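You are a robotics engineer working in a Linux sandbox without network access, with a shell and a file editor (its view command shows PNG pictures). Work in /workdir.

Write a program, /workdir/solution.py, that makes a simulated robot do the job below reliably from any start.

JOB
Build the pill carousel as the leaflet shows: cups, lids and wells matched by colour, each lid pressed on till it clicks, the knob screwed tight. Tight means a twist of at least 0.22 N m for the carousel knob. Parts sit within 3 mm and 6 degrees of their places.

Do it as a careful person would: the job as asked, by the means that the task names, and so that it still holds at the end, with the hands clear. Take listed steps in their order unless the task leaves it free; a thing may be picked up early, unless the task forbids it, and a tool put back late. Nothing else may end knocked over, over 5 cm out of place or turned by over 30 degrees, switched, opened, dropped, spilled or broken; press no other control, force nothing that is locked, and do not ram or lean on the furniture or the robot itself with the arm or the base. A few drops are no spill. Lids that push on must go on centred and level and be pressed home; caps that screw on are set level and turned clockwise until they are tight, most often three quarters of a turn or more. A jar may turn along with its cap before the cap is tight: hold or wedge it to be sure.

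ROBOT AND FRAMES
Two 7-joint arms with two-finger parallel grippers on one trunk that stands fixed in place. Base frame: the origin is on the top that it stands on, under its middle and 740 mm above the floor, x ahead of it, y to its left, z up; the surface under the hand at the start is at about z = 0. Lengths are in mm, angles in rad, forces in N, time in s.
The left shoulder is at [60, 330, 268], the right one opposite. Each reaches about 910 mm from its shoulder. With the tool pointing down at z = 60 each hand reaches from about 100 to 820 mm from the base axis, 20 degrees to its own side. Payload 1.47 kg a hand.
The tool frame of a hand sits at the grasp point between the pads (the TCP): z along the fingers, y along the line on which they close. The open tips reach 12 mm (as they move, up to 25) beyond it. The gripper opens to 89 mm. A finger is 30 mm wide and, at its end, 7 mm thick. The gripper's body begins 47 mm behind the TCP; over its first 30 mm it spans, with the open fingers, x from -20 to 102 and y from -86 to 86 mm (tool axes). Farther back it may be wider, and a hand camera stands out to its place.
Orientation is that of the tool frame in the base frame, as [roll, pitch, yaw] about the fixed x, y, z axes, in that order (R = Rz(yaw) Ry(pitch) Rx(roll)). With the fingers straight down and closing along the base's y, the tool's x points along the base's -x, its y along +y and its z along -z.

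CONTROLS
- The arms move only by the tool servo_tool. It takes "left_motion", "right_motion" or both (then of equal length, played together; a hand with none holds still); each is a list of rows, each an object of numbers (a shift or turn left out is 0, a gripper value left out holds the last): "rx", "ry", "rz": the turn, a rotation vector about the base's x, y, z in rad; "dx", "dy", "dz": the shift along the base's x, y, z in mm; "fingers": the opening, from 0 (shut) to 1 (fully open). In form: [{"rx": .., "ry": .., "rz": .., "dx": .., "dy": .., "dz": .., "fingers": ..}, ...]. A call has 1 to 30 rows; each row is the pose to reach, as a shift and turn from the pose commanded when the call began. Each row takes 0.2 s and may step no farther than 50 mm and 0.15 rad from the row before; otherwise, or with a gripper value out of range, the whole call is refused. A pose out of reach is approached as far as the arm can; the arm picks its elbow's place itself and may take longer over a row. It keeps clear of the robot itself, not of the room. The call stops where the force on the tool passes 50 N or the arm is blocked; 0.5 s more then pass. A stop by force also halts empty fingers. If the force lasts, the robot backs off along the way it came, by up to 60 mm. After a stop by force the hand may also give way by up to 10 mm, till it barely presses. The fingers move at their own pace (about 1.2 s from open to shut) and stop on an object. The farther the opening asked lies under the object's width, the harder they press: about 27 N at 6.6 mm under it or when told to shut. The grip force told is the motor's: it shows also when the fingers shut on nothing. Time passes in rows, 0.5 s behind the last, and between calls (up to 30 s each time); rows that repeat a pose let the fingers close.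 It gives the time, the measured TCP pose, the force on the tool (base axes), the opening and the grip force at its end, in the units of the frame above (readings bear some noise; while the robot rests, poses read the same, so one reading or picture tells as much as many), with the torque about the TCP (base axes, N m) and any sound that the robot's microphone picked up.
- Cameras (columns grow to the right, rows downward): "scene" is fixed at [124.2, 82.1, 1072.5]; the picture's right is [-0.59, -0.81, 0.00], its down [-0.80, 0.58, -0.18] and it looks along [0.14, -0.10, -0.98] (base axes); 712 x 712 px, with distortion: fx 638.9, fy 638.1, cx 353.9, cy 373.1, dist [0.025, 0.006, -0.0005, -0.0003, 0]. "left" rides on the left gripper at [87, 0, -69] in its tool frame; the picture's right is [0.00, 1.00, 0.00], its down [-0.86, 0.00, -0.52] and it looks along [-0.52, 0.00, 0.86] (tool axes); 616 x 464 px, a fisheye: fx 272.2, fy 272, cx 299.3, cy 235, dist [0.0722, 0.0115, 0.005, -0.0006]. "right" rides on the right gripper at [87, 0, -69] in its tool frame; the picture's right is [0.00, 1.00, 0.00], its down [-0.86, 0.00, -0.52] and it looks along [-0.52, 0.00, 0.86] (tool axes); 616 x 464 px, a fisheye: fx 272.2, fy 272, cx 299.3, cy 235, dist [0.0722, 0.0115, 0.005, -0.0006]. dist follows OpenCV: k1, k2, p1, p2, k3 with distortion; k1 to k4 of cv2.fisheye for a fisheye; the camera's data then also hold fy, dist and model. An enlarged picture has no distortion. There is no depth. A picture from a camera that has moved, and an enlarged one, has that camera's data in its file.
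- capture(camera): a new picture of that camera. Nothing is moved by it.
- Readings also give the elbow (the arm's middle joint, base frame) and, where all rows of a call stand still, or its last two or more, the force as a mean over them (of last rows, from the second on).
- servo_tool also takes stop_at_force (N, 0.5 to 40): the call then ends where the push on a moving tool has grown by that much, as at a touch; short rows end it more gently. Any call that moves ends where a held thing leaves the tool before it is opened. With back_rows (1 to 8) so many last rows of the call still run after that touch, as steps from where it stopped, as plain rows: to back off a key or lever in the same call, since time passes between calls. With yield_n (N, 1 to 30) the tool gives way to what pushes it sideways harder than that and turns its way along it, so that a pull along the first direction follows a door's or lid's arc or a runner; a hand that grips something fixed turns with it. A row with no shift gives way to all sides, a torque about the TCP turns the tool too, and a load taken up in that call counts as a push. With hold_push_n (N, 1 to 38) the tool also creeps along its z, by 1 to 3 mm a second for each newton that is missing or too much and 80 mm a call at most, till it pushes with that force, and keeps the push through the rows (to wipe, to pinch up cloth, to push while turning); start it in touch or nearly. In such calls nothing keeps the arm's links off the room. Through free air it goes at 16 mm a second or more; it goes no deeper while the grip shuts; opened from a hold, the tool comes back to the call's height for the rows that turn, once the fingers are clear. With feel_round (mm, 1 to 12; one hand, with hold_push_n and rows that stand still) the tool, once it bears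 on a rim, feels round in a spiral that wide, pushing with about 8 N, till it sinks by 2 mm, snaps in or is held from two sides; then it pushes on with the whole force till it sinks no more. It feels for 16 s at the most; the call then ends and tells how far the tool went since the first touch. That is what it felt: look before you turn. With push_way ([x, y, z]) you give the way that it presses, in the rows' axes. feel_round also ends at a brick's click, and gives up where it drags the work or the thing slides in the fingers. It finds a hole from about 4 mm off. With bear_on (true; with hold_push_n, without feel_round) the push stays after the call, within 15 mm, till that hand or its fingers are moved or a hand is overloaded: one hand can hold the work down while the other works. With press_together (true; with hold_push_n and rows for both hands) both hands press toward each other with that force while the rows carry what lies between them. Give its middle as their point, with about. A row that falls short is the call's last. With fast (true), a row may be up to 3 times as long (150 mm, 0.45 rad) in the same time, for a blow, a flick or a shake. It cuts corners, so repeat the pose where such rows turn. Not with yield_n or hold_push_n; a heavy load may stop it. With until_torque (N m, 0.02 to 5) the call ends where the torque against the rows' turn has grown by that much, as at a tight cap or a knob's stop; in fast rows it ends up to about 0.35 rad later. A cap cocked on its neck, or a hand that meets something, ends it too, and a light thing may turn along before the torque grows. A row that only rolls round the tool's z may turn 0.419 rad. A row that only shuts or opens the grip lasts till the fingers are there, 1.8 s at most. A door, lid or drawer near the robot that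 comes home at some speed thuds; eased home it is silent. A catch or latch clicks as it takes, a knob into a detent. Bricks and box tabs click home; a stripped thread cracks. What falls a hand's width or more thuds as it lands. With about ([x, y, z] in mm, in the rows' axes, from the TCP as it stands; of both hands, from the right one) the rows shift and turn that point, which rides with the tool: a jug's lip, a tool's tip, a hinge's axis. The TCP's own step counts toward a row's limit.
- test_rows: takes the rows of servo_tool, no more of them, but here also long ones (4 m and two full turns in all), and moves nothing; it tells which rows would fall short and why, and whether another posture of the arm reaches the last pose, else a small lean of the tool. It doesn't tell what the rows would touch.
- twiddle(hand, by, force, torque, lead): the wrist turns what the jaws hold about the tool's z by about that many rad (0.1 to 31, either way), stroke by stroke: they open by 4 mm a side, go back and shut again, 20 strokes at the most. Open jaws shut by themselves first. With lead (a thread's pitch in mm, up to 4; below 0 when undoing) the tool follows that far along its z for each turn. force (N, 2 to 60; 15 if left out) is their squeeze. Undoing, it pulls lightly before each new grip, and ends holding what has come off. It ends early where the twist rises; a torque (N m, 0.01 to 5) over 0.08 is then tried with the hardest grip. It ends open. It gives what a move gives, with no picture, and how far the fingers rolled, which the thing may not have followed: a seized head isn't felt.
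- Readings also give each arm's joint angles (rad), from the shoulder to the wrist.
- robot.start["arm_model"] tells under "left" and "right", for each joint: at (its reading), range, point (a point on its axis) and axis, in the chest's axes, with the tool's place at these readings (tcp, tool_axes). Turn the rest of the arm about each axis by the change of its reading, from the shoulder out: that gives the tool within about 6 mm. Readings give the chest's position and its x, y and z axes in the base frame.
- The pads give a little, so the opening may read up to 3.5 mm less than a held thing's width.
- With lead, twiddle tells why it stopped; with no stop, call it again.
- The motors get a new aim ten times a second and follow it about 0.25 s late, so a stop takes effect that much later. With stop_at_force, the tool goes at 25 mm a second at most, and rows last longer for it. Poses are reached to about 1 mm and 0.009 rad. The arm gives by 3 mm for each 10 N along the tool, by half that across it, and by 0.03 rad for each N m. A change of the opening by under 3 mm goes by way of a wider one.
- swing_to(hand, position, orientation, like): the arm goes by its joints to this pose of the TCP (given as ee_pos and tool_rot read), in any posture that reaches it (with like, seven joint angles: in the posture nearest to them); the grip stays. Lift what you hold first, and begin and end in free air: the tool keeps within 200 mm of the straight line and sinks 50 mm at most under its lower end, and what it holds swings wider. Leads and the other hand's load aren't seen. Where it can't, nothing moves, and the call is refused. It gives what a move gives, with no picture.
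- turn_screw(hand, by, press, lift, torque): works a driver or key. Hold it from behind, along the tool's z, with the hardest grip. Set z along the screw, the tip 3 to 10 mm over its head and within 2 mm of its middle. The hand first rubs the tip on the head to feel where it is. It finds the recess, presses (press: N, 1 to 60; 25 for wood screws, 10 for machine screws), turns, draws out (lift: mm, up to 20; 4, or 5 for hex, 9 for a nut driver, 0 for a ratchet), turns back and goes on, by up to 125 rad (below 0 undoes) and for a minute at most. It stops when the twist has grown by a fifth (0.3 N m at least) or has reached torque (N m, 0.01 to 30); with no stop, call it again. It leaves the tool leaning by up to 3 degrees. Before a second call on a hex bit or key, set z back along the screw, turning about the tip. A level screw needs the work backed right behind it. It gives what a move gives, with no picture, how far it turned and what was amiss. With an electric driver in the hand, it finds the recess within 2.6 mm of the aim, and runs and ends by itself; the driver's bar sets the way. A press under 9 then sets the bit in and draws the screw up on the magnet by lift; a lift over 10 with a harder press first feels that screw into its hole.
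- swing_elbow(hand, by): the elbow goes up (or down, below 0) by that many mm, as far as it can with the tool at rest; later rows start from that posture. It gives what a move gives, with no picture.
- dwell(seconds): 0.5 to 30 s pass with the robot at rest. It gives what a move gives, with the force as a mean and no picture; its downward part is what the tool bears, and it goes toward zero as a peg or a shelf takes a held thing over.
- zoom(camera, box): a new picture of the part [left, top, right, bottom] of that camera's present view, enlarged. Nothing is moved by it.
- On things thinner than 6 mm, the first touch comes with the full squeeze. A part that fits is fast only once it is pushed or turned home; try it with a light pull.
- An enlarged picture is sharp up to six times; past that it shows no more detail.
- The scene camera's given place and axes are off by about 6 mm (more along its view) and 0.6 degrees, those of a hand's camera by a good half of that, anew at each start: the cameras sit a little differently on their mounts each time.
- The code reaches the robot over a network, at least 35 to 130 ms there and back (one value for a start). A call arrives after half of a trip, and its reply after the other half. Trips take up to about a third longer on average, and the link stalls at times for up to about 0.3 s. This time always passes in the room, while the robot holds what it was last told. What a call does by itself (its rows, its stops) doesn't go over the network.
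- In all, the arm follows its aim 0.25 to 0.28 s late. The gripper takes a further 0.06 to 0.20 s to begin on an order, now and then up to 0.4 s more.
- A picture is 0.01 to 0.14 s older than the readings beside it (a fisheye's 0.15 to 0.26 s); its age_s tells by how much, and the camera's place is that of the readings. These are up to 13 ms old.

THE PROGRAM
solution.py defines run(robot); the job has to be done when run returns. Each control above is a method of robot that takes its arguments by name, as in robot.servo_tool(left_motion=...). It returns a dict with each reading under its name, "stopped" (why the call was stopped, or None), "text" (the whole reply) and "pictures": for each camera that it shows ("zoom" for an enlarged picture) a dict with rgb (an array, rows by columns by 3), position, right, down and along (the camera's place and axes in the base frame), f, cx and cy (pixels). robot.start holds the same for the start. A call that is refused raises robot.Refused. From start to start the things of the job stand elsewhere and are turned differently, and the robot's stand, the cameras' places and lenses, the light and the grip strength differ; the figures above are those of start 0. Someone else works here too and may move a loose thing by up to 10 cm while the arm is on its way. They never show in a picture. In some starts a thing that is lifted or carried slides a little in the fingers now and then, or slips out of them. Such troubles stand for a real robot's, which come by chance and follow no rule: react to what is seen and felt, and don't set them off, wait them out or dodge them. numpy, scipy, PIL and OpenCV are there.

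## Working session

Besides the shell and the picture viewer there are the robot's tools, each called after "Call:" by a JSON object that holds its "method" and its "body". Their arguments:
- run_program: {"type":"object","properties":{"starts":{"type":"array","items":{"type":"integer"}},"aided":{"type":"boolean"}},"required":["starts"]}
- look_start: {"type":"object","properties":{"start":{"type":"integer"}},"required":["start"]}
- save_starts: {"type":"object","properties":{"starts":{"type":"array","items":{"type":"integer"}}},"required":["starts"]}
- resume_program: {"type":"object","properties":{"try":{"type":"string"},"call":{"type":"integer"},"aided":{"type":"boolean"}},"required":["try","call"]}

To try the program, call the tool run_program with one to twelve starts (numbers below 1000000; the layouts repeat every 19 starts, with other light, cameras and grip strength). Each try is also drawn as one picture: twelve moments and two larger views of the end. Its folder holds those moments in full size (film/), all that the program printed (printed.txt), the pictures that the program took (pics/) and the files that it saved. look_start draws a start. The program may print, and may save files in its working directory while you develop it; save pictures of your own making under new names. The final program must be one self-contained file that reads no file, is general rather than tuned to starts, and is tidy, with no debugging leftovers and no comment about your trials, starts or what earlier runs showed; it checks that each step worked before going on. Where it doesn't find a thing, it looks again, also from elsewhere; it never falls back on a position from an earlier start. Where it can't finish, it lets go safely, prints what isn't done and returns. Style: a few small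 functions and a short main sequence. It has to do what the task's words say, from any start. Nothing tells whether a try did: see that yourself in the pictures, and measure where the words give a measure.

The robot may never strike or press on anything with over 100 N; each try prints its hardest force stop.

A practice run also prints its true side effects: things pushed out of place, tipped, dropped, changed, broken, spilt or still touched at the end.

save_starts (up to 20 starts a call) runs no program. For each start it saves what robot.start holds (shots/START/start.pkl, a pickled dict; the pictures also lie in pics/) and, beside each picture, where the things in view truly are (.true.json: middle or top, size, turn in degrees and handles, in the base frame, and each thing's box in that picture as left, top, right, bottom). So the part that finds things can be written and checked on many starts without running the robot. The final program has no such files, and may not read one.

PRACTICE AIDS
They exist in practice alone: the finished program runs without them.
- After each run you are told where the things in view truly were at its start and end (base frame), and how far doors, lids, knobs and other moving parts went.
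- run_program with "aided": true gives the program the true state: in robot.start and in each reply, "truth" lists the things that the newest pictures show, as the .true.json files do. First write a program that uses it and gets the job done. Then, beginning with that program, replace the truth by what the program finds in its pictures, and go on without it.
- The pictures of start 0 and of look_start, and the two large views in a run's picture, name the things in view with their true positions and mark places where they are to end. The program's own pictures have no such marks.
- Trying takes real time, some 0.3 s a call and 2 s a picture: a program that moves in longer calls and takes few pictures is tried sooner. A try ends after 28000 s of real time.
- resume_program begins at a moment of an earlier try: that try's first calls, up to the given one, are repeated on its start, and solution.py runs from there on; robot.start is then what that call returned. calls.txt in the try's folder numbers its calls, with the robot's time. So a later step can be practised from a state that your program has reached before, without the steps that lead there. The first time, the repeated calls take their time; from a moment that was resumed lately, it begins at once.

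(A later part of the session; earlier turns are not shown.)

View /workdir/v/a.png

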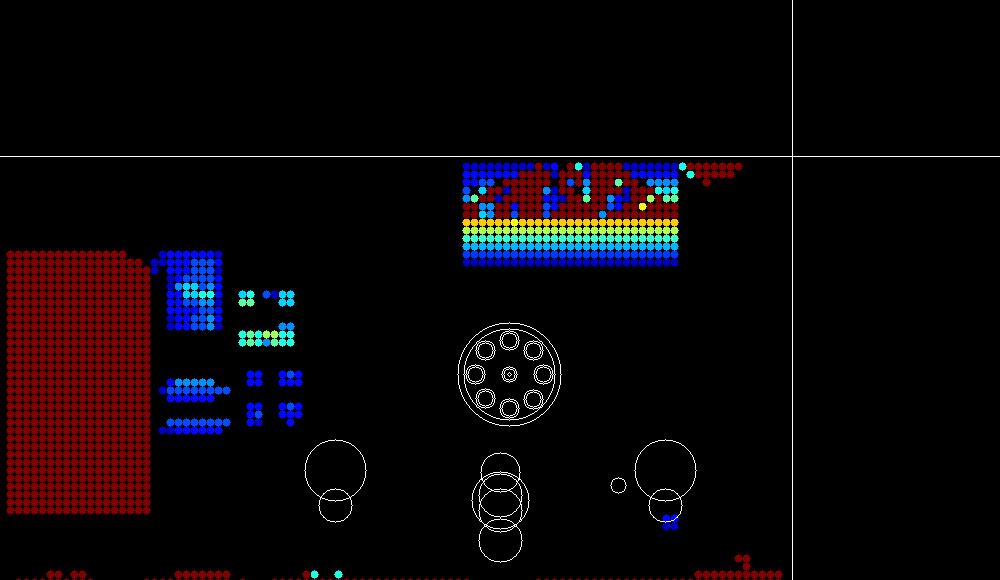

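```bash
cd /workdir; ls; wc -l src/*; cat src/a_head.py src/b_kin.py src/c_view.py
```

```text
armfit.py
brief.sh
build.sh
cal.pkl
e1.py
e2.py
e3.py
e4.py
ed.py
exp.py
exp_acc.py
exp_data.py
exp_drop.py
exp_flip.py
exp_self.py
exp_swing.py
fit0.py
geo.py
kin.py
lib.py
mkexp.sh
mont.py
off.py
old
pics
proj.py
runs
self_q.pkl
shots
solution.py
src
start0
summ.sh
t1.py
t10.py
t11.py
t12.py
t13.py
t14.py
t15.py
t16.py
t17.py
t18.py
t19.py
t2.py
t20.py
t21.py
t22.py
t23.py
t24.py
t25.py
t26.py
t27.py
t28.py
t29.py
t3.py
t30.py
t31.py
t32.py
t33.py
t34.py
t35.py
t36.py
t37.py
t38.py
t39.py
t4.py
t40.py
t41.py
t42.py
t43.py
t44.py
t5.py
t6.py
t7.py
t8.py
t9.py
t_cal.py
t_det.py
t_det2.py
t_grip.py
t_plan.py
t_room.py
t_wood.py
v
   52 src/a_head.py
   92 src/b_kin.py
  152 src/c_view.py
  187 src/d_parts.py
   63 src/e_room.py
  192 src/f_hand.py
   34 src/g_job.py
  332 src/h_steps.py
  258 src/i_fall.py
   64 src/k_knob.py
   58 src/m_main.py
   48 src/z_exp.py
 1532 total
"""Builds the pill carousel with two arms and their hand cameras. Lengths in mm, angles in rad."""
from contextlib import suppress
from dataclasses import dataclass, replace
from functools import cached_property
from itertools import chain, islice, product

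import cv2
import numpy as np
from scipy.ndimage import map_coordinates, maximum_filter, uniform_filter1d
from scipy.optimize import differential_evolution, least_squares
from scipy.spatial.transform import Rotation
import pickle, time  #DBG
np.set_printoptions(precision=2, suppress=True, linewidth=200)  #DBG

UP = np.array([0.0, 0.0, 1.0])


class Trouble(Exception):
    """A step did not work."""


class Refusal(Trouble):
    """The robot did not take a call, and nothing moved."""


def turn_z(angle):
    c, s = np.cos(angle), np.sin(angle)
    return np.array([[c, -s, 0], [s, c, 0], [0, 0, 1]])


def turn_y(angle):
    c, s = np.cos(angle), np.sin(angle)
    return np.array([[c, 0, s], [0, 1, 0], [-s, 0, c]])


def wrap(angle):
    return (angle + np.pi) % (2 * np.pi) - np.pi


def heading(angle):
    return np.stack([np.cos(angle), np.sin(angle), np.zeros_like(angle)], -1)


def bearing(vector):
    return np.arctan2(vector[1], vector[0])


def pointing_down(yaw, tilt=0.0):
    """The tool's axes with the fingers down; it looks along yaw, and a positive tilt lifts the camera."""
    return turn_z(yaw) @ turn_y(np.pi + tilt)


# ---------------------------------------------------------------- the shape of an arm

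UPPER_ARM, FOREARM, WRIST = np.array([[52.5, 0, 293], [-77.5, 0, 342.5], [-76, 0, 246.8]])
TUCKED = (345, 335)   # reach and height of a hand that is drawn in
FINGER_TIP = 24.2     # how far the nearly shut tips reach beyond the TCP
LINKS = [             # the right arm as capsules: joint frame, two ends, radius
    (0, (0, 0, -200), (0, 0, -60), 55), (0, (0, -15, 0), (0, 90, 0), 52),
    (1, (0, 85, 50), (0, 70, 100), 52), (1, (0, 30, 130), (0, 0, 200), 50),
    (2, (-30, 10, -50), (0, 25, 0), 52), (3, (0, -30, 0), (0, -85, 0), 52),
    (3, (-40, -80, 20), (-77, -60, 70), 52), (3, (-77, -25, 110), (-77, 0, 190), 48),
    (4, (0, -30, -110), (0, -68, 0), 42), (5, (0, -20, 0), (0, 25, 0), 46),
    (5, (-76, 0, -20), (-76, 0, 95), 46)]


def joint_frames(hand, q):
    """Axes and origin of each joint's frame; the last is the tool's."""
    side = hand.side
    r1 = turn_z(side * q[0])
    r2 = r1 @ turn_y(q[1])
    r3 = r2 @ turn_z(side * q[2])
    r4 = r3 @ turn_y(q[3])
    r5 = r4 @ turn_z(side * q[4])
    r6 = r5 @ turn_y(q[5])
    elbow = hand.shoulder + r3 @ UPPER_ARM
    wrist = elbow + r4 @ FOREARM
    return [(r1, hand.shoulder), (r2, hand.shoulder), (r3, elbow), (r4, elbow), (r5, wrist), (r6, wrist),
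            (r6 @ turn_z(side * q[6] + np.pi), wrist + r6 @ WRIST)]


def within_limits(hand, q):
    return (q > hand.limits[:, 0] + 0.06).all() and (q < hand.limits[:, 1] - 0.06).all()


def posture(hand, position, axes, swivel=0.0):
    """Elbow-up joint angles for a tool pose, the wrist swivelled out of the arm's plane; None if out of reach."""
    side, azimuth = hand.side, bearing(position - hand.shoulder)
    roll = wrap(swivel - bearing(axes.T @ heading(azimuth)))
    r6 = axes @ turn_z(np.pi - roll)
    to_wrist = position - r6 @ WRIST - hand.shoulder
    upper, fore = np.linalg.norm(UPPER_ARM), np.linalg.norm(FOREARM)
    bend = (to_wrist @ to_wrist - upper ** 2 - fore ** 2) / (2 * upper * fore)
    if abs(bend) > 1:
        return None
    q4 = np.arccos(bend) + np.arctan2(*UPPER_ARM[::2]) - np.arctan2(*FOREARM[::2])
    v, w = turn_y(-q4) @ UPPER_ARM + FOREARM, r6.T @ to_wrist
    if abs(w[1]) > abs(v[0]):
        return None
    q5 = np.arcsin(-w[1] / v[0])
    q6 = wrap(np.arctan2(v[0] * np.cos(q5), v[2]) - np.arctan2(w[0], w[2]))
    m = r6 @ turn_y(-q6) @ turn_z(-q5) @ turn_y(-q4)
    k = 1 if m[:, 2] @ heading(azimuth) > 0 else -1
    q = np.array([side * bearing(k * m[:, 2]), k * np.arccos(m[2, 2]), side * np.arctan2(k * m[2, 1], -k * m[2, 0]),
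                  q4, side * q5, q6, side * roll])
    return q if within_limits(hand, q) else None


def straight_way(hand, q, goal):
    """The first, middle and last posture of a straight move of the TCP, with the least motion of the joints."""
    way, (axes, start) = [q], joint_frames(hand, q)[-1]
    for target in [*np.linspace(start, goal, 5)[1:], goal, goal]:
        turns, origins = map(np.array, zip(*joint_frames(hand, way[-1])))
        hinges = np.where(np.arange(7)[:, None] % 2, turns[:, :, 1], hand.side * turns[:, :, 2])
        levers = origins[6] - origins[[0, 0, 0, 3, 4, 5, 6]]
        error = np.r_[target - origins[6], np.cross(turns[6].T, axes.T).sum(0) / 2]
        way.append(way[-1] + np.linalg.pinv(np.c_[np.cross(hinges, levers), hinges].T) @ error)
    return [q, way[2], way[-1]] if np.linalg.norm(error) < 1 and within_limits(hand, np.array(way)) else []


def arm_balls(hand, q):
    """The arm as rows of x, y, z, radius, from the shoulder out."""
    frames = joint_frames(hand, q)
    return np.vstack([np.c_[np.linspace(a, b, 3) * (1, hand.side, 1) @ frames[k][0].T + frames[k][1], [radius] * 3]
                      for k, a, b, radius in LINKS])


def gripper_balls(position, axes, gap):
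    """The gripper with its camera as rows of x, y, z, radius."""
    half = gap / 2
    tip = np.sqrt(55 ** 2 - (half - 9) ** 2) - 30
    finger = [(x, half + out, tip - back, radius) for x in (-9.5, 0, 9.5)
              for out, back, radius in ((3.5, 5.5, 5.5), (6, 17, 7.5), (8, 30, 9))]
    finger += [(0, half + 13, tip - 48, 15), (0, half / 2 + 46, -62 + (45 - half) / 3, 15), (0, 30, -80, 35)]
    balls = np.array(finger + [(x, -y, z, radius) for x, y, z, radius in finger]
                     + [(0, 0, -125, 46), (-42, 0, -98, 26), (87, 0, -71, 25), (58, 0, -100, 20)])
    return np.c_[balls[:, :3] @ axes.T + position, balls[:, 3]]


def ball_distance(these, those):
    between = np.linalg.norm(these[:, None, :3] - those[:, :3], axis=-1)
    return (between - these[:, 3:] - those[:, 3]).min()


# ---------------------------------------------------------------- pictures

def tint(rgb):
    """Colour without brightness: the log ratios red/green and green/blue."""
    return -np.diff(np.log(rgb + 4), axis=-1)


def grid(low, high, step):
    """Points on the table between two corners, x along the rows."""
    x, y = np.mgrid[low[0]:high[0]:step, low[1]:high[1]:step]
    return np.stack([x, y, 0 * x], -1).astype(float)


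def to_pixels(lens, rays):
    """Where rays, given in the camera's axes, fall in its picture."""
    radial = np.hypot(rays[..., 0], rays[..., 1]) + 1e-9
    if lens.get('model') == 'fisheye':
        angle = np.minimum(np.arctan2(radial, rays[..., 2]), 1.5)
        scale = angle * np.polyval([*lens['dist'][::-1], 1], angle ** 2) / radial
    else:
        scale = 1 / np.maximum(rays[..., 2], 1)
    return rays[..., :2] * scale[..., None] * (lens['f'], lens.get('fy', lens['f'])) + (lens['cx'], lens['cy'])


class View:
    """A hand camera's picture, placed by the tool's pose and the camera's mount."""

    def __init__(self, hand, picture):
        self.hand, self.lens = hand, picture
        self.tcp, self.axes, self.gap = hand.position, hand.axes, hand.gap
        self.rgb = cv2.GaussianBlur(picture['rgb'].astype(np.float32), (0, 0), 0.8)

    @property
    def eye(self):
        return self.tcp + self.axes @ self.hand.mount[:3]

    def pixels(self, points):
        camera = self.axes @ Rotation.from_rotvec(self.hand.mount[3:]).as_matrix()
        return to_pixels(self.lens, (points - self.eye) @ camera)

    def sample(self, points, image=None):
        """The picture (or an image of its size) at a 2D array of points in the room; 0 outside of it."""
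        return cv2.remap(self.rgb if image is None else image, self.pixels(points).astype(np.float32), None,
                         cv2.INTER_LINEAR)

    @cached_property
    def unhidden(self):
        """1 where the picture shows the room, 0 on the gripper and outside of the lens's circle."""
        lit = np.uint8(self.rgb.max(-1) > 8)
        mask = cv2.fillConvexPoly(lit, cv2.convexHull(cv2.findNonZero(lit)), 1)
        for *centre, radius in gripper_balls(self.tcp, self.axes, self.gap)[:-2]:
            if (centre - self.tcp) @ self.axes[:, 2] > -90:
                size = self.lens['f'] * (radius + 3) / np.linalg.norm(centre - self.eye)
                cv2.circle(mask, self.pixels(np.array(centre)).astype(int).tolist(), int(size), 0, -1)
        return cv2.erode(mask, np.ones((5, 5)), borderValue=0)

    def table(self):
        """1 where the picture shows bare table."""
        bare = (np.abs(tint(self.rgb) - self.hand.table_tint) < (0.09, 0.22)).all(-1)
        return cv2.morphologyEx(bare * self.unhidden, cv2.MORPH_OPEN, np.ones((3, 3)))

    def table_light(self):
        """The brightness of the bare table, in this picture or else in the hand's first."""
        table = self.table() > 0
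        return np.median(self.rgb.mean(-1)[table]) + 1 if table.mean() > 0.02 else self.hand.first_view.table_light()


def edge_field(colour):
    """The edges of an image as complex numbers: their strength (up to 1), and twice their normal's angle from axis 0."""
    layers = np.dstack([2 * tint(colour), np.log(colour.mean(-1) + 4)])
    slope = np.gradient(layers, axis=0) + 1j * np.gradient(layers, axis=1)
    return (slope ** 2).sum(-1) / ((abs(slope) ** 2).sum(-1) + 0.07 ** 2)


def ring_evidence(views, points, radius, height):
    """For each point of a grid, how well the views show the edge of a level circle over it (up to 1)."""
    step = points[1, 0, 0] - points[0, 0, 0]
    offsets = np.arange(-(radius // step) - 2, radius // step + 3) * step
    spoke = offsets[:, None] + 1j * offsets
    ring = np.exp(-((abs(spoke) - radius) / step) ** 2)
    kernel = ring / ring.sum() * np.exp(2j * np.angle(spoke))
    total, weights = 0, 0.5
    for view in views:
        edge = edge_field(view.sample(points + height * UP))
        score = cv2.filter2D(edge.real, -1, kernel.real) + cv2.filter2D(edge.imag, -1, kernel.imag)
        seen = cv2.filter2D(view.sample(points + height * UP, view.unhidden) * 1.0, -1, abs(kernel))
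        weight = (seen > 0.6) * (400 / np.linalg.norm(points - view.eye, axis=-1).clip(350)) ** 3
        total, weights = total + weight * score, weights + weight
    return total / weights


def peaks(evidence, points, least):
    """The evidence's peaks and their points, best first."""
    top = (evidence == maximum_filter(evidence, 9)) & (evidence > least)
    return sorted(zip(evidence[top], points[top]), key=lambda peak: -peak[0])


FAR, NEAR, BOTH = 1, -1, 0   # the side of a circle, seen from the camera, that makes a clean edge


def outline(circles):
    """Points round circles (x, y, z, radius, side), each with its outward direction and the circle's side."""
    rows = [(np.array([x, y, z]) + radius * outward, outward, side) for x, y, z, radius, side in circles
            for outward in heading(np.linspace(0, 2 * np.pi, 48 if radius < 50 else 144, endpoint=False))]
    return tuple(np.array(column) for column in zip(*rows))


def placed(points, pose):
    """Points of a thing in the room, for its pose: x, y, z, yaw, and its lean about the room's x and y."""
    return points @ (Rotation.from_rotvec([*pose[4:], 0]).as_matrix() @ turn_z(pose[3])).T + pose[:3]


def find_edges(view, shape, pose, reach):
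    """Looks across a thing's outline for the strongest edge; gives the points, their edge pixels and normals."""
    points, outward, side = shape
    here = placed(points, pose)
    facing = ((placed(points + outward, pose) - here) * (here - view.eye)).sum(1)
    pixel = view.pixels(here)
    along = view.pixels(placed(points + 0.1 * np.cross(UP, outward), pose)) - pixel
    normal = along[:, ::-1] * (1, -1) / np.linalg.norm(along, axis=1, keepdims=True)
    scale = np.linalg.norm(view.pixels(here + view.axes[:, 1]) - pixel, axis=1)[:, None]   # pixels per mm
    offsets = np.linspace(-reach, reach, 41)
    line = pixel[:, None] + (offsets * scale)[..., None] * normal[:, None]
    colours = np.dstack([map_coordinates(layer, line.T[::-1], order=1, cval=np.nan).T for layer in view.rgb.T.swapaxes(1, 2)])
    slope = np.linalg.norm(np.gradient(colours, offsets, axis=1), axis=-1)
    wanted = (facing * side >= 0) & np.isfinite(slope).all(1) & (view.sample(here[None], view.unhidden)[0] > 0)
    best = np.nan_to_num(slope).argmax(1)
    found = wanted & (best > 0) & (best < 40) & (slope.max(1) > 5)
    return points[found], line[found, best[found]], (normal / scale)[found], wanted.sum()


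def misfit(view, edges, pose):
    """How far, in mm, the edges that were found lie from the outline."""
    points, pixels, normals, _ = edges
    return ((view.pixels(placed(points, pose)) - pixels) * normals).sum(1)


def fit_outline(view, shape, pose, free, reaches=(3, 2, 1.2, 1.2)):
    """Moves the free numbers of a pose till the outline lies on edges; gives it and the share that does."""
    pose = np.array(pose, float)

    def errors(values):
        pose[free] = values
        return np.r_[misfit(view, edges, pose), 0.02 * (values - first) / size]

    first, size = pose[free], np.repeat([1, 0.02], 3)[free]
    for reach in reaches:
        edges = find_edges(view, shape, pose, reach)
        pose[free] = least_squares(errors, pose[free], loss='cauchy', f_scale=reach / 5, x_scale=size).x
    return pose, (abs(misfit(view, edges, pose)) < 0.4).sum() / max(edges[-1], 20)
```

```bash
cd /workdir; cat src/d_parts.py
```

```text
# ---------------------------------------------------------------- the parts

SHADES = {   # tint, and brightness against the table; the colours in the wells' order, clockwise
    'red': (1.3, 0.1, -0.2), 'orange': (0.65, 1.15, 0.05), 'yellow': (0.15, 1.55, 0.25), 'green': (-1.0, 0.7, -0.3),
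    'blue': (-0.6, -0.65, -0.1), 'purple': (0.55, -0.8, -0.15), 'pink': (0.45, -0.2, 0.4), 'grey': (0, -0.03, -0.1),
    'white': (0, 0, 0.7), 'black': (-0.03, -0.07, -1.0)}
COLOURS = list(SHADES)[:8]
BASE_RADIUS, WELL_CIRCLE, DISC_TOP, POST_TOP, PITCH = 105.7, 68, 12, 100, 1.25
COVER_RADIUS = 92


@dataclass(frozen=True)
class Kind:
    name: str
    radius: float   # of its top, where it is gripped
    height: float
    tips: float     # how far over its underside the finger tips stay
    entry: float    # height of its underside where it meets what it goes into or onto
    seat: float     # the same in its place
    edges: tuple    # height, radius and clean side of the circles that outline it
    hollow: int     # the end that is open: 1 the top, -1 the underside, 0 both
    thread: float = 0   # the last part of its way, which it is screwed


CUP = Kind('cup', 17, 42, 21, 28, 14, ((41.4, 16.85, FAR), (42.1, 14.1, NEAR), (1.4, 16.8, NEAR)), 1)
LID = Kind('lid', 20.3, 13, 2.3, 56, 46, ((12.4, 20.25, BOTH), (1, 20.1, NEAR)), -1)
SLEEVE = Kind('sleeve', 12, 52, 30, POST_TOP, 14, ((52, 12, BOTH), (0, 12, NEAR)), 0)
COVER = Kind('cover', 16, 25, 7, POST_TOP, 66, ((25, 16, BOTH),), 0)
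KNOB = Kind('knob', 16.7, 21, 6, POST_TOP, 91, ((21, 16.7, FAR), (0, 16.7, NEAR)), -1, thread=7.4)


def shade(view, centre, radius):
    """Tint and brightness of a level ring in a view, against the table round it."""
    around = heading(np.arange(24) * np.pi / 12)[None]
    ring, table = view.sample(centre + radius * around)[0], view.sample(centre * (1, 1, 0) + (radius + 28) * around)[0]
    ring = ring[ring.min(1).argsort()[:8]]   # the third with the least glare
    return np.r_[np.median(tint(ring), axis=0) - view.hand.white, np.log((np.median(ring.mean(1)) + 1) / (np.median(table.mean(1)) + 1))]


@dataclass(eq=False)
class Part:
    kind: Kind
    colour: str
    pose: np.ndarray = None   # of the middle of its underside; the cover's yaw points at its notch
    fallen: bool = False      # it may not be upright

    def __str__(self):
        return f'the {self.colour} {self.kind.name}'

    def outline(self, *more):
        return outline([(0, 0, *edge) for edge in (*self.kind.edges, *more)])

    def cylinders(self, colours=SHADES):
        if self.pose is None or self.colour not in colours:
            return []
        x, y, z = self.pose[:3]
        return [(x, y, self.kind.radius, z + self.kind.height)] + [(x, y, COVER_RADIUS, z + 4)] * (self.kind is COVER)

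    def colour_error(self, views, foot):
        """How far the look of a top over this foot is from this part's."""
        centre, radius = foot + self.kind.height * UP, self.kind.radius - (1.5 if self.kind is CUP else 4)
        shades = [shade(view, centre, radius) for view in views
                  if view.sample(centre[None, None], view.unhidden) and np.linalg.norm(view.eye - centre) < 750]
        if not shades:
            return 9
        errors = {colour: np.linalg.norm((np.median(shades, axis=0) - SHADES[colour]) * (1, 1, 0.6))
                  for colour in (COLOURS if self.colour in COLOURS else [self.colour])}
        return 3 * errors[self.colour] - 2 * min(errors.values())

    @staticmethod
    def notch(view, pose):
        """The yaw at which the cover's light rim shows best round the notch, and least across its mouth."""
        yaws = np.radians(np.arange(0, 360, 0.5))

        def rim(radii, across):
            points = pose[:3] + 2 * UP + np.multiply.outer(radii, heading(yaws))
            on, *beside = (np.log(view.sample(points + shift * heading(yaws + across)).min(-1) + 10) for shift in (0, -2.5, 2.5))
            return np.clip(on - np.max(beside, axis=0), -0.1, 0.2) * view.sample(points, view.unhidden)

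        sides, half = rim(np.linspace(46, 88, 15), np.pi / 2).mean(0), len(yaws) // 16
        bottom, mouth = (uniform_filter1d(rim(radii, 0).max(0), 2 * half - 10, mode='wrap') for radii in (range(41, 46), range(89, 93)))
        return yaws[(np.roll(sides, half) + np.roll(sides, -half) + bottom - mouth).argmax()]

    def locate(self, view):
        """The part's exact pose in a close view; None if it is not there."""
        fits = [fit_outline(view, self.outline(), self.pose + np.r_[shift, 0, 0, 0, 0], [0, 1])
                for shift in ((0, 0), (4, 0), (-4, 0), (0, 4), (0, -4))]
        found, share = max(fits, key=lambda fit: fit[1])
        self.note = (round(float(share), 2), round(float(self.colour_error([view], found[:3])), 2))  #DBG
        return found if share > 0.45 and self.colour_error([view], found[:3]) < 1 else None


def find_parts(views, wanted, taken, points):
    """Gives the wanted parts the places on this grid that suit their shape and colour best, outside of these cylinders."""
    offers = []
    for part in wanted:
        part.pose = None
    for kind in {part.kind for part in wanted}:
        evidence = ring_evidence(views, points, *((COVER_RADIUS, 2) if kind is COVER else (kind.radius, kind.height)))
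        for strength, foot in peaks(evidence, points, 0.3)[:40]:
            offers += [(strength - 0.5 * part.colour_error(views, foot), part, foot) for part in wanted if part.kind is kind]
    for merit, part, foot in sorted(offers, key=lambda offer: -offer[0]):
        if merit > 0.1 and part.pose is None and all(np.hypot(x - foot[0], y - foot[1]) > r + 10 for x, y, r, _ in taken):
            part.pose = np.r_[foot, 0, 0, 0]
            taken = taken + part.cylinders()
            part.merit = merit  #DBG


class Base:
    """The carousel's base with the parts fitted to it; its own x axis points at the red well."""

    def __init__(self):
        self.pose, self.fitted = np.zeros(6), []

    @staticmethod
    def spot(colour):
        """The well of a colour, or else the post, in the base's own axes."""
        return WELL_CIRCLE * heading(-COLOURS.index(colour) * np.pi / 4) if colour in COLOURS else np.zeros(3)

    def seat(self, part):
        """The pose in which a part belongs."""
        return np.r_[placed(self.spot(part.colour) + part.kind.seat * UP, self.pose), self.pose[3:]]

    def rim(self, colour):
        """The circles that show of a well or the post, or of what is on it; the first is the outer rim."""
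        x, y, _ = self.spot(colour)
        for part in self.fitted[::-1]:
            if part.colour == colour:
                return [(x, y, z + part.kind.seat, radius, side) for z, radius, side in part.kind.edges if z > 5]
        return [(x, y, 27.5, 20.7, FAR), (x, y, 25.8, 17.55, NEAR)] if colour in COLOURS else []

    def outline(self):
        return outline([(0, 0, DISC_TOP, BASE_RADIUS, FAR)] + [circle for colour in (*COLOURS, 'white') for circle in self.rim(colour)])

    def cylinders(self, colours=SHADES):
        wells = [(*placed(self.spot(colour), self.pose)[:2], 20.7, 30) for colour in COLOURS if colour in colours]
        on_it = [cylinder for part in self.fitted for cylinder in replace(part, pose=self.seat(part)).cylinders(colours)]
        return [(*self.pose[:2], BASE_RADIUS, DISC_TOP), (*self.pose[:2], 5, POST_TOP)] * ('white' in colours) + wells + on_it

    def colour_match(self, view, pose):
        """How well the rims' colours, for this pose, agree with what they should be (up to 1)."""
        around = heading(np.arange(12) * np.pi / 6)
        rims = np.array([(x, y, z) + (radius - 1.5) * around for x, y, z, radius, _ in (self.rim(c)[0] for c in COLOURS)])
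        seen, tints = tint(view.sample(placed(rims, pose))), np.array([SHADES[colour][:2] for colour in COLOURS])
        seen, tints = seen - seen.mean((0, 1)), (tints - tints.mean(0))[:, None].repeat(12, 1)
        return (seen * tints).sum() / (np.linalg.norm(seen) * np.linalg.norm(tints) + 1e-9)

    def locate(self, view, free=(0, 1, 3)):
        """The base's pose in a view: where it was, else nearby; None if it is not in sight."""
        pose, share = fit_outline(view, self.outline(), self.pose, list(free))
        if share < 0.7 or self.colour_match(view, pose) < 0.6:
            points = grid(self.pose[:2] - 250, self.pose[:2] + 250, 2)
            anew = np.r_[points.reshape(-1, 3)[ring_evidence([view], points, BASE_RADIUS, DISC_TOP).argmax()], 0, 0, 0]
            anew, _ = fit_outline(view, outline([(0, 0, DISC_TOP, BASE_RADIUS, FAR)]), anew, [k for k in free if k < 3], (5, 3))
            anew[3] = max(np.radians(np.arange(-180, 180)), key=lambda yaw: self.colour_match(view, np.r_[anew[:3], yaw, 0, 0]))
            pose, share = max((pose, share), fit_outline(view, self.outline(), anew, list(free), (2, 1.5, 1.2, 1.2)),
                              key=lambda fit: fit[1] + self.colour_match(view, fit[0]))
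        self.note = (round(float(share), 2), round(float(self.colour_match(view, pose)), 2))  #DBG
        return pose if share > 0.25 and self.colour_match(view, pose) > 0.45 else None


def calibrate(hand, views, base):
    """Fits the camera's mount, and the base's pose, so that these views of the base agree; tells whether they do."""
    shape, given = base.outline(), np.r_[hand.mount, base.pose[[0, 1, 3]]]
    found = [(view, pose) for view in views if (pose := base.locate(view, free=(0, 1, 2, 3))) is not None]
    if len(found) < 3:
        return False

    def errors(values):
        hand.mount, base.pose[[0, 1, 3]] = values[:6], values[6:]
        return np.concatenate([misfit(view, seen, base.pose) for view, seen in edges] + [(values - given)[:6] * np.repeat([0.03, 20], 3)])

    values, edges = np.r_[hand.mount, found[0][1][[0, 1, 3]]], [(view, find_edges(view, shape, pose, 1.2)) for view, pose in found]
    for spread, reach in (2, 2.5), (0.6, 2), (0.4, 1.5), (0.3, 1.2), (0.25, 1.2):
        values = least_squares(errors, values, loss='cauchy', f_scale=spread, x_scale=[1, 1, 1, .004, .004, .004, 1, 1, .01]).x
        errors(values)
        edges = [(view, find_edges(view, shape, base.pose, reach)) for view, _ in found]
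    agreeing = [view for view, seen in edges if (abs(misfit(view, seen, base.pose)) < 0.4).sum() > 0.6 * seen[-1]]
    print('  mount', hand.name, (values - given)[:6] * np.repeat([1, 1000], 3), base.pose, np.array([(abs(misfit(view, seen, base.pose)) < 0.4).sum() / seen[-1] for view, seen in edges]))  #DBG
    if len(agreeing) < 3:
        errors(given)
        return False
    disc = placed(30 * heading(np.arange(24.0))[None] + DISC_TOP * UP, base.pose)
    hand.white = np.median(tint(agreeing[0].sample(disc)[0]), axis=0)
    return True
```

```bash
cd /workdir; cat src/e_room.py src/f_hand.py src/g_job.py
```

```text
# ---------------------------------------------------------------- the room

FIXTURES = [(60, 330, 63, 14), (60, -330, 63, 14), (-10, 330, 35, 70), (-10, -330, 35, 70),   # the arms' feet
            (0, 0, 58, 30), (10, 0, 45, 115), (55, 0, 40, 115), (-20, 0, 45, 1000), (-80, 0, 45, 1000)]   # the mast


class Room:
    """What a hand may not hit: the walls round the table, and upright cylinders (x, y, radius, top) on it."""
    STEP, LEVELS = 8, np.arange(0, 300, 20)

    def __init__(self, views, things):
        self.points = grid((-160, -1000), (1000, 1000), self.STEP)
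        self.free = np.zeros((len(self.LEVELS), *self.points.shape[:2]), bool)
        self.things, self.clutter = things, None
        self.carve(views)
        _, labels, sizes, _ = cv2.connectedComponentsWithStats(self.free[0].astype(np.uint8))
        table = self.points[labels == 1 + sizes[1:, cv2.CC_STAT_AREA].argmax()]
        self.back, self.right = table[:, 0].max(), table[:, 1].min()
        self.list_clutter()

    def carve(self, views):
        """Frees the space through which these views see bare table."""
        for view in views:
            table = view.table()
            self.free |= [view.sample(self.points + level * UP, table) > 0 for level in self.LEVELS]

    def list_clutter(self):
        """Turns what stands on the table, apart from the parts and the robot, into cylinders."""
        x, y = self.points[..., 0], self.points[..., 1]
        top = np.cumprod(~self.free, axis=0).sum(0) * 20.0 * (x < self.back - 16) * (y > self.right + 16)
        for px, py, radius, height in [c for thing in self.things for c in thing.cylinders()]:
            distance = np.hypot(x - px, y - py)
            top[(distance < radius + 10) | (distance < radius + height + 10) & (top < height + 30)] = 0
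        from_arm = np.hypot(x - 60, abs(y) - 330)
        top[from_arm < 220] = top[from_arm < 220].clip(0, 120)
        top[(from_arm < 90) | (x < 100) & (abs(y) < 70)] = 0

        def broad(cells, size):
            return cv2.morphologyEx(cells.astype(np.uint8), cv2.MORPH_OPEN, np.ones(size), borderValue=0)

        leaflet = cv2.dilate(broad((top > 0) & (x > 400) & (y < 200), (7, 37)), np.ones((3, 9))) * (top > 0)
        top[leaflet > 0] = (np.cumsum(leaflet, 0) * self.STEP * 2.3).clip(0, 300)[leaflet > 0]   # it leans back
        boxes = broad((top > 0) & (leaflet == 0) & (x > 150) & (from_arm > 220), (17, 17))
        top[cv2.dilate(boxes, np.ones((45, 7))) > 0] = 300   # a box may have a clear lid that stands open
        cells = np.dstack([x - self.STEP / 2, y - self.STEP / 2, 0 * x + self.STEP, cv2.dilate(top, np.ones((2, 2)))])
        self.clutter = cells[::2, ::2][cells[::2, ::2, 3] > 0]

    def core(self):
        """The middles of the clutter's cylinders: what is seen there is no part of the carousel."""
        return [(x, y, 0, top) for x, y, _, top in self.clutter]

    def clearance(self, balls, without=None):
        """The least distance from these balls to the walls and to the things on the table."""
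        things = np.vstack([self.clutter, FIXTURES, *(c for thing in self.things if thing is not without for c in thing.cylinders())])
        margin = things[:, 2:3] + balls[:, 3].max() + 40
        things = things[((things[:, :2] + margin > balls[:, :2].min(0)) & (things[:, :2] - margin < balls[:, :2].max(0))).all(1)]
        beside = np.linalg.norm(balls[:, None, :2] - things[:, :2], axis=-1) - things[:, 2]
        above = balls[:, 2:3] - things[:, 3]
        apart = np.hypot(beside.clip(0), above.clip(0)) + np.maximum(beside, above).clip(None, 0)
        walls = np.minimum(self.back - balls[:, 0], balls[:, 1] - self.right)
        return (np.minimum(apart.min(1, initial=np.inf), walls) - balls[:, 3]).min()


# ---------------------------------------------------------------- moving

HOVER = 175   # height of the TCP on its way: what it carries clears the post and the clutter
ROOMY = 12    # more clearance than this is of no further use


@dataclass
class Grip:
    """How a part is held, for setting it down."""
    foot: np.ndarray   # the point under its middle on which it comes to stand, in the tool's axes
    yaw: float         # its yaw against the tool's
    tilt: float        # of the tool
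    width: float       # between the pads


class Hand:
    """One arm with its gripper and camera."""

    def __init__(self, job, name):
        self.job, self.name, self.side = job, name, 1 if name == 'right' else -1
        self.shoulder = np.array([60.0, -330 * self.side, 268])
        self.limits = np.array(job.robot.start['arm_model'][name]['range'])
        self.lens = lens = job.robot.start['pictures'][name]
        camera = self.axes.T @ np.c_[lens['right'], lens['down'], lens['along']]
        self.mount = np.r_[(lens['position'] - self.position) @ self.axes, Rotation.from_matrix(camera).as_rotvec()]
        self.first_view = View(self, lens)
        work_area = grid((150, -450), (500, 300), 10)
        seen = self.first_view.sample(work_area, self.first_view.unhidden) > 0
        self.table_tint = np.median(tint(self.first_view.sample(work_area)[seen]), axis=0)
        self.white = np.zeros(2)
        self.held, self.grip = None, None   # the part in the hand, and how it is held
        self.rest = self.joints             # the posture in which this arm waits while the other works
        self.goal, self.failed = self.joints, []   # the posture to which it last set out, and those of failed attempts
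        self.commanded = self.position, self.axes

    def reading(self, what):
        return np.array(self.job.reply[f'{self.name}_{what}'], float)

    position = property(lambda self: self.reading('ee_pos'))
    axes = property(lambda self: Rotation.from_euler('xyz', self.reading('tool_rot')).as_matrix())
    joints = property(lambda self: self.reading('joint angles'))
    gap = property(lambda self: float(self.reading('finger_gap')))
    yaw = property(lambda self: bearing(-self.axes[:, 0]))
    resting = property(lambda self: abs(self.joints - self.rest).max() < 0.1)
    other = property(lambda self: next(hand for hand in self.job.hands if hand is not self))

    def balls(self, q, gap=None):
        """The arm and the gripper in a posture."""
        axes, position = joint_frames(self, q)[-1]
        return np.vstack([arm_balls(self, q), gripper_balls(position, axes, self.gap if gap is None else gap)])

    def load_balls(self, q):
        """What the hand holds, in a posture."""
        axes, position = joint_frames(self, q)[-1]
        foot, radius = position + axes @ self.grip.foot, self.held.kind.radius
        rim = [np.r_[foot + (COVER_RADIUS - 5) * heading(angle), 8] for angle in np.arange(0, 6.2, 0.25)]
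        return np.array([np.r_[foot + radius * UP / 2, radius]] + rim * (self.held.kind is COVER))

    def clearance(self, q, gap=None, without=None):
        """How far the arm in this posture keeps from the room, from itself and from the other arm."""
        balls, others = self.balls(q, gap), self.other.balls(self.other.rest)
        from_columns = ball_distance(balls[33:], np.r_[balls[:3], others[:3]]) - 22   # the robot keeps its grippers well off them
        balls[:33, 3] += 8
        balls[balls[:, 3] < 10, 3] -= self.job.leeway
        body = balls[6:][balls[6:, 3] > 10]
        return min(ROOMY, self.job.room.clearance(balls[6:], without), (body[:, 2] - body[:, 3]).min() - 3,
                   ball_distance(balls[27:], balls[:12]) + 2, ball_distance(balls[18:27], balls[:9]) + 4,
                   ball_distance(balls, others) - 5, from_columns + self.job.leeway)

    def carrying_clearance(self, q):
        return min(self.clearance(q), self.job.room.clearance(self.load_balls(q)) if self.held else ROOMY)

    def drawn_in(self, q, reach, height):
        """The posture with the hand at this reach and height, at the bearing and roll of another; None if there is none."""
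        way = heading(bearing(joint_frames(self, q)[-1][1] - self.shoulder))
        via = posture(self, self.shoulder * (1, 1, 0) + reach * way + height * UP, pointing_down(bearing(-way)))
        return None if via is None else np.r_[via[:6], q[6]]

    def clear_ways(self, goal):
        """The clear ways to a posture, as lists of postures: direct, with the hand drawn in, or by a random detour."""
        start, random = self.joints, self.job.random
        enough = min(self.carrying_clearance(start), self.carrying_clearance(goal), 9) - 4
        lowest = min(self.position[2], HOVER) - 35

        def clear(postures):
            steps = [q for a, b in zip(postures, postures[1:]) for q in np.linspace(a, b, 2 + int(abs(b - a).max() / 0.06))]
            return all(joint_frames(self, q)[-1][1][2] > lowest and self.carrying_clearance(q) > enough
                       for q in random.permutation(steps))

        detours = [[]]
        for reach, height in TUCKED, (430, 270), (300, 260):
            out, middle, back = (self.drawn_in(q, reach, height) for q in (start, (start + goal) / 2, goal))
            detours += [out], [back], [middle], [out, back]
        for spread in np.linspace(0, 0.5, 300):
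            via = start + random.random(7) * (goal - start) + random.normal(0, spread, 7)
            detours.append([via.clip(self.limits[:, 0] + 0.1, self.limits[:, 1] - 0.1)])
        return ([*vias, goal] for vias in detours if all(via is not None for via in vias) and clear([start, *vias, goal]))

    def swing(self, q, halvings=1):
        """Swings straight to a posture, in halves if the robot refuses the whole; tells whether it did."""
        axes, position = joint_frames(self, q)[-1]
        try:
            self.job.call('swing_to', hand=self.name, position=position.tolist(), like=q.tolist(),
                          orientation=Rotation.from_matrix(axes).as_euler('xyz').tolist())
        except Refusal:
            print('  refused', self.name, halvings, self.joints, q, position, self.held)  #DBG
            return halvings > 0 and all(self.swing(via, halvings - 1) for via in ((self.joints + q) / 2, q))
        print('  DIVERTED', q, self.joints) if abs(self.joints - q).max() > 0.5 else 0  #DBG
        arrived = np.linalg.norm(self.position - position) < 10 and not self.job.reply['stopped']
        self.commanded = (position, axes) if arrived else (self.position, self.axes)
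        self.check_held()
        if not arrived and halvings and 'left the tool' in str(self.job.reply['stopped']):   # a late word of an earlier loss
            return self.swing(q, 0)
        if not arrived:
            raise Trouble(f'the {self.name} arm stopped on its way')
        return True

    def arrives(self, goal):
        """Goes to a posture if there is a clear way that the robot takes; tells whether it did."""
        self.other.retire()
        for passed_over in range(2):
            way = next(islice(self.clear_ways(goal), passed_over, None), None)
            if way is None:
                break
            if all(self.swing(q) for q in way):
                return True
        return False

    def travel(self, *goals):
        """Goes to the first of these postures at which it can arrive."""
        for self.goal in goals:
            if self.arrives(self.goal):
                return
        raise Trouble(f'the {self.name} arm has no clear way')

    def check_held(self):
        part = self.held
        if part and not -4 < self.gap - self.grip.width < 2:
            self.held = None
            raise Trouble(f'{part} is not in the fingers')

    def visit(self, position, yaw):
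        """Goes to a pose with the fingers down, if it is clear; tells whether it did."""
        q = posture(self, position, pointing_down(yaw))
        return q is not None and self.clearance(q) > 5 and self.arrives(q)

    def choose_rest(self):
        """Waits from now on with the hand drawn in, as far to its own side as the walls allow."""
        for way in heading(-self.side * np.arange(0.7, -0.5, -0.1)):
            q = posture(self, self.shoulder * (1, 1, 0) + TUCKED[0] * way + TUCKED[1] * UP, pointing_down(bearing(-way)))
            if q is not None and self.job.room.clearance(self.balls(q)[6:]) > 20 and self.arrives(q):
                break
        self.rest = self.joints

    def retire(self):
        if not self.resting:
            self.travel(self.rest)
            self.rest = self.joints

    def move(self, position=None, axes=None, gap=None, step=40, pause=0, **options):
        """Moves the TCP in a straight line, in rows of this step, and sets the opening; gives the reply."""
        goal = [old if new is None else new.copy() for old, new in zip(self.commanded, (position, axes))]
        shift, turn = goal[0] - self.commanded[0], Rotation.from_matrix(goal[1] @ self.commanded[1].T).as_rotvec()
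        count = int(np.clip(max(np.linalg.norm(shift) / step, np.linalg.norm(turn) / 0.12) + 1, 1, 30 - pause))
        rows = [dict(zip(('dx', 'dy', 'dz', 'rx', 'ry', 'rz'), (np.r_[shift, turn] * min(k / count, 1)).tolist()))
                for k in range(1, count + pause + 1)]
        if gap is not None:
            rows = [dict(row, fingers=min(gap / 89, 1)) for row in rows]
        before = self.commanded[0], self.joints  #DBG
        reply = self.job.call('servo_tool', **{f'{self.name}_motion': rows}, **options)
        self.job.moves.append((self.name, reply['time'], shift, turn, len(rows), options, *before, self.position, self.joints, bool(reply['stopped']), self.reading('wrist_force')))  #DBG
        short = reply['stopped'] or 'hold_push_n' in options or 'out of reach' in reply['text']
        self.commanded = (self.position, self.axes) if short else goal
        self.check_held()
        return reply

    def lift(self):
        self.move(np.r_[self.commanded[0][:2], max(HOVER, self.position[2])], step=20)

    def look(self, centre=None, radius=None):
        """A whole picture, or an enlarged one of a ball of this radius."""
        self.job.settle()
        self.job.calls += 1  #DBG
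        if centre is None:
            return View(self, self.job.robot.capture(camera=self.name)['pictures'][self.name])
        wide = View(self, self.lens)
        middle, half = wide.pixels(centre), 1.1 * self.lens['f'] * radius / np.linalg.norm(centre - wide.eye)
        size = self.lens['rgb'].shape[1::-1]
        box = np.r_[np.clip(middle - half, 0, np.subtract(size, 60)), np.clip(middle + half, 60, size)]
        return View(self, self.job.robot.zoom(camera=self.name, box=box.astype(int).tolist())['pictures']['zoom'])


class Job:
    """The robot, its latest readings and what it knows of the table."""

    def __init__(self, robot):
        self.robot, self.reply, self.settled = robot, robot.start, True
        self.hands = [Hand(self, 'right'), Hand(self, 'left')]
        self.base, self.room = Base(), Room([hand.first_view for hand in self.hands], [])
        order = 'green yellow orange red grey pink purple blue'.split()
        self.parts = [Part(kind, colour) for kind in (CUP, LID) for colour in order]
        self.parts += [Part(SLEEVE, 'white'), Part(COVER, 'white'), Part(KNOB, 'black')]
        self.random = np.random.default_rng(0)
        self.leeway = 0   # how far the fingers may be planned into the map's margins
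        self.log, self.moves, self.calls = [], [], 0  #DBG

    loose = property(lambda self: [part for part in self.parts if part not in self.base.fitted])

    def call(self, control, **arguments):
        self.calls += 1  #DBG
        try:
            self.reply, self.settled = getattr(self.robot, control)(**arguments), control == 'dwell'
        except self.robot.Refused as refusal:
            raise Refusal(f'{control} was refused: {refusal}') from None
        for line in self.reply['text'].split('\n'):  #DBG
            if not line.startswith(('left_', 'right_', 'time', 'chest', 'left joints', 'right joints', 'hardest', 'stops so', 'head pan')) and 'grew' not in line and 'changed by as much' not in line and 'snap' not in line: print('   >', self.reply['time'], control, line[:200])  #DBG
        return self.reply

    def settle(self):
        if not self.settled:
            self.call('dwell', seconds=0.5)

    def table_grid(self):
        return grid((-130, self.room.right), (self.room.back, self.base.pose[1] + 620), 2)
```

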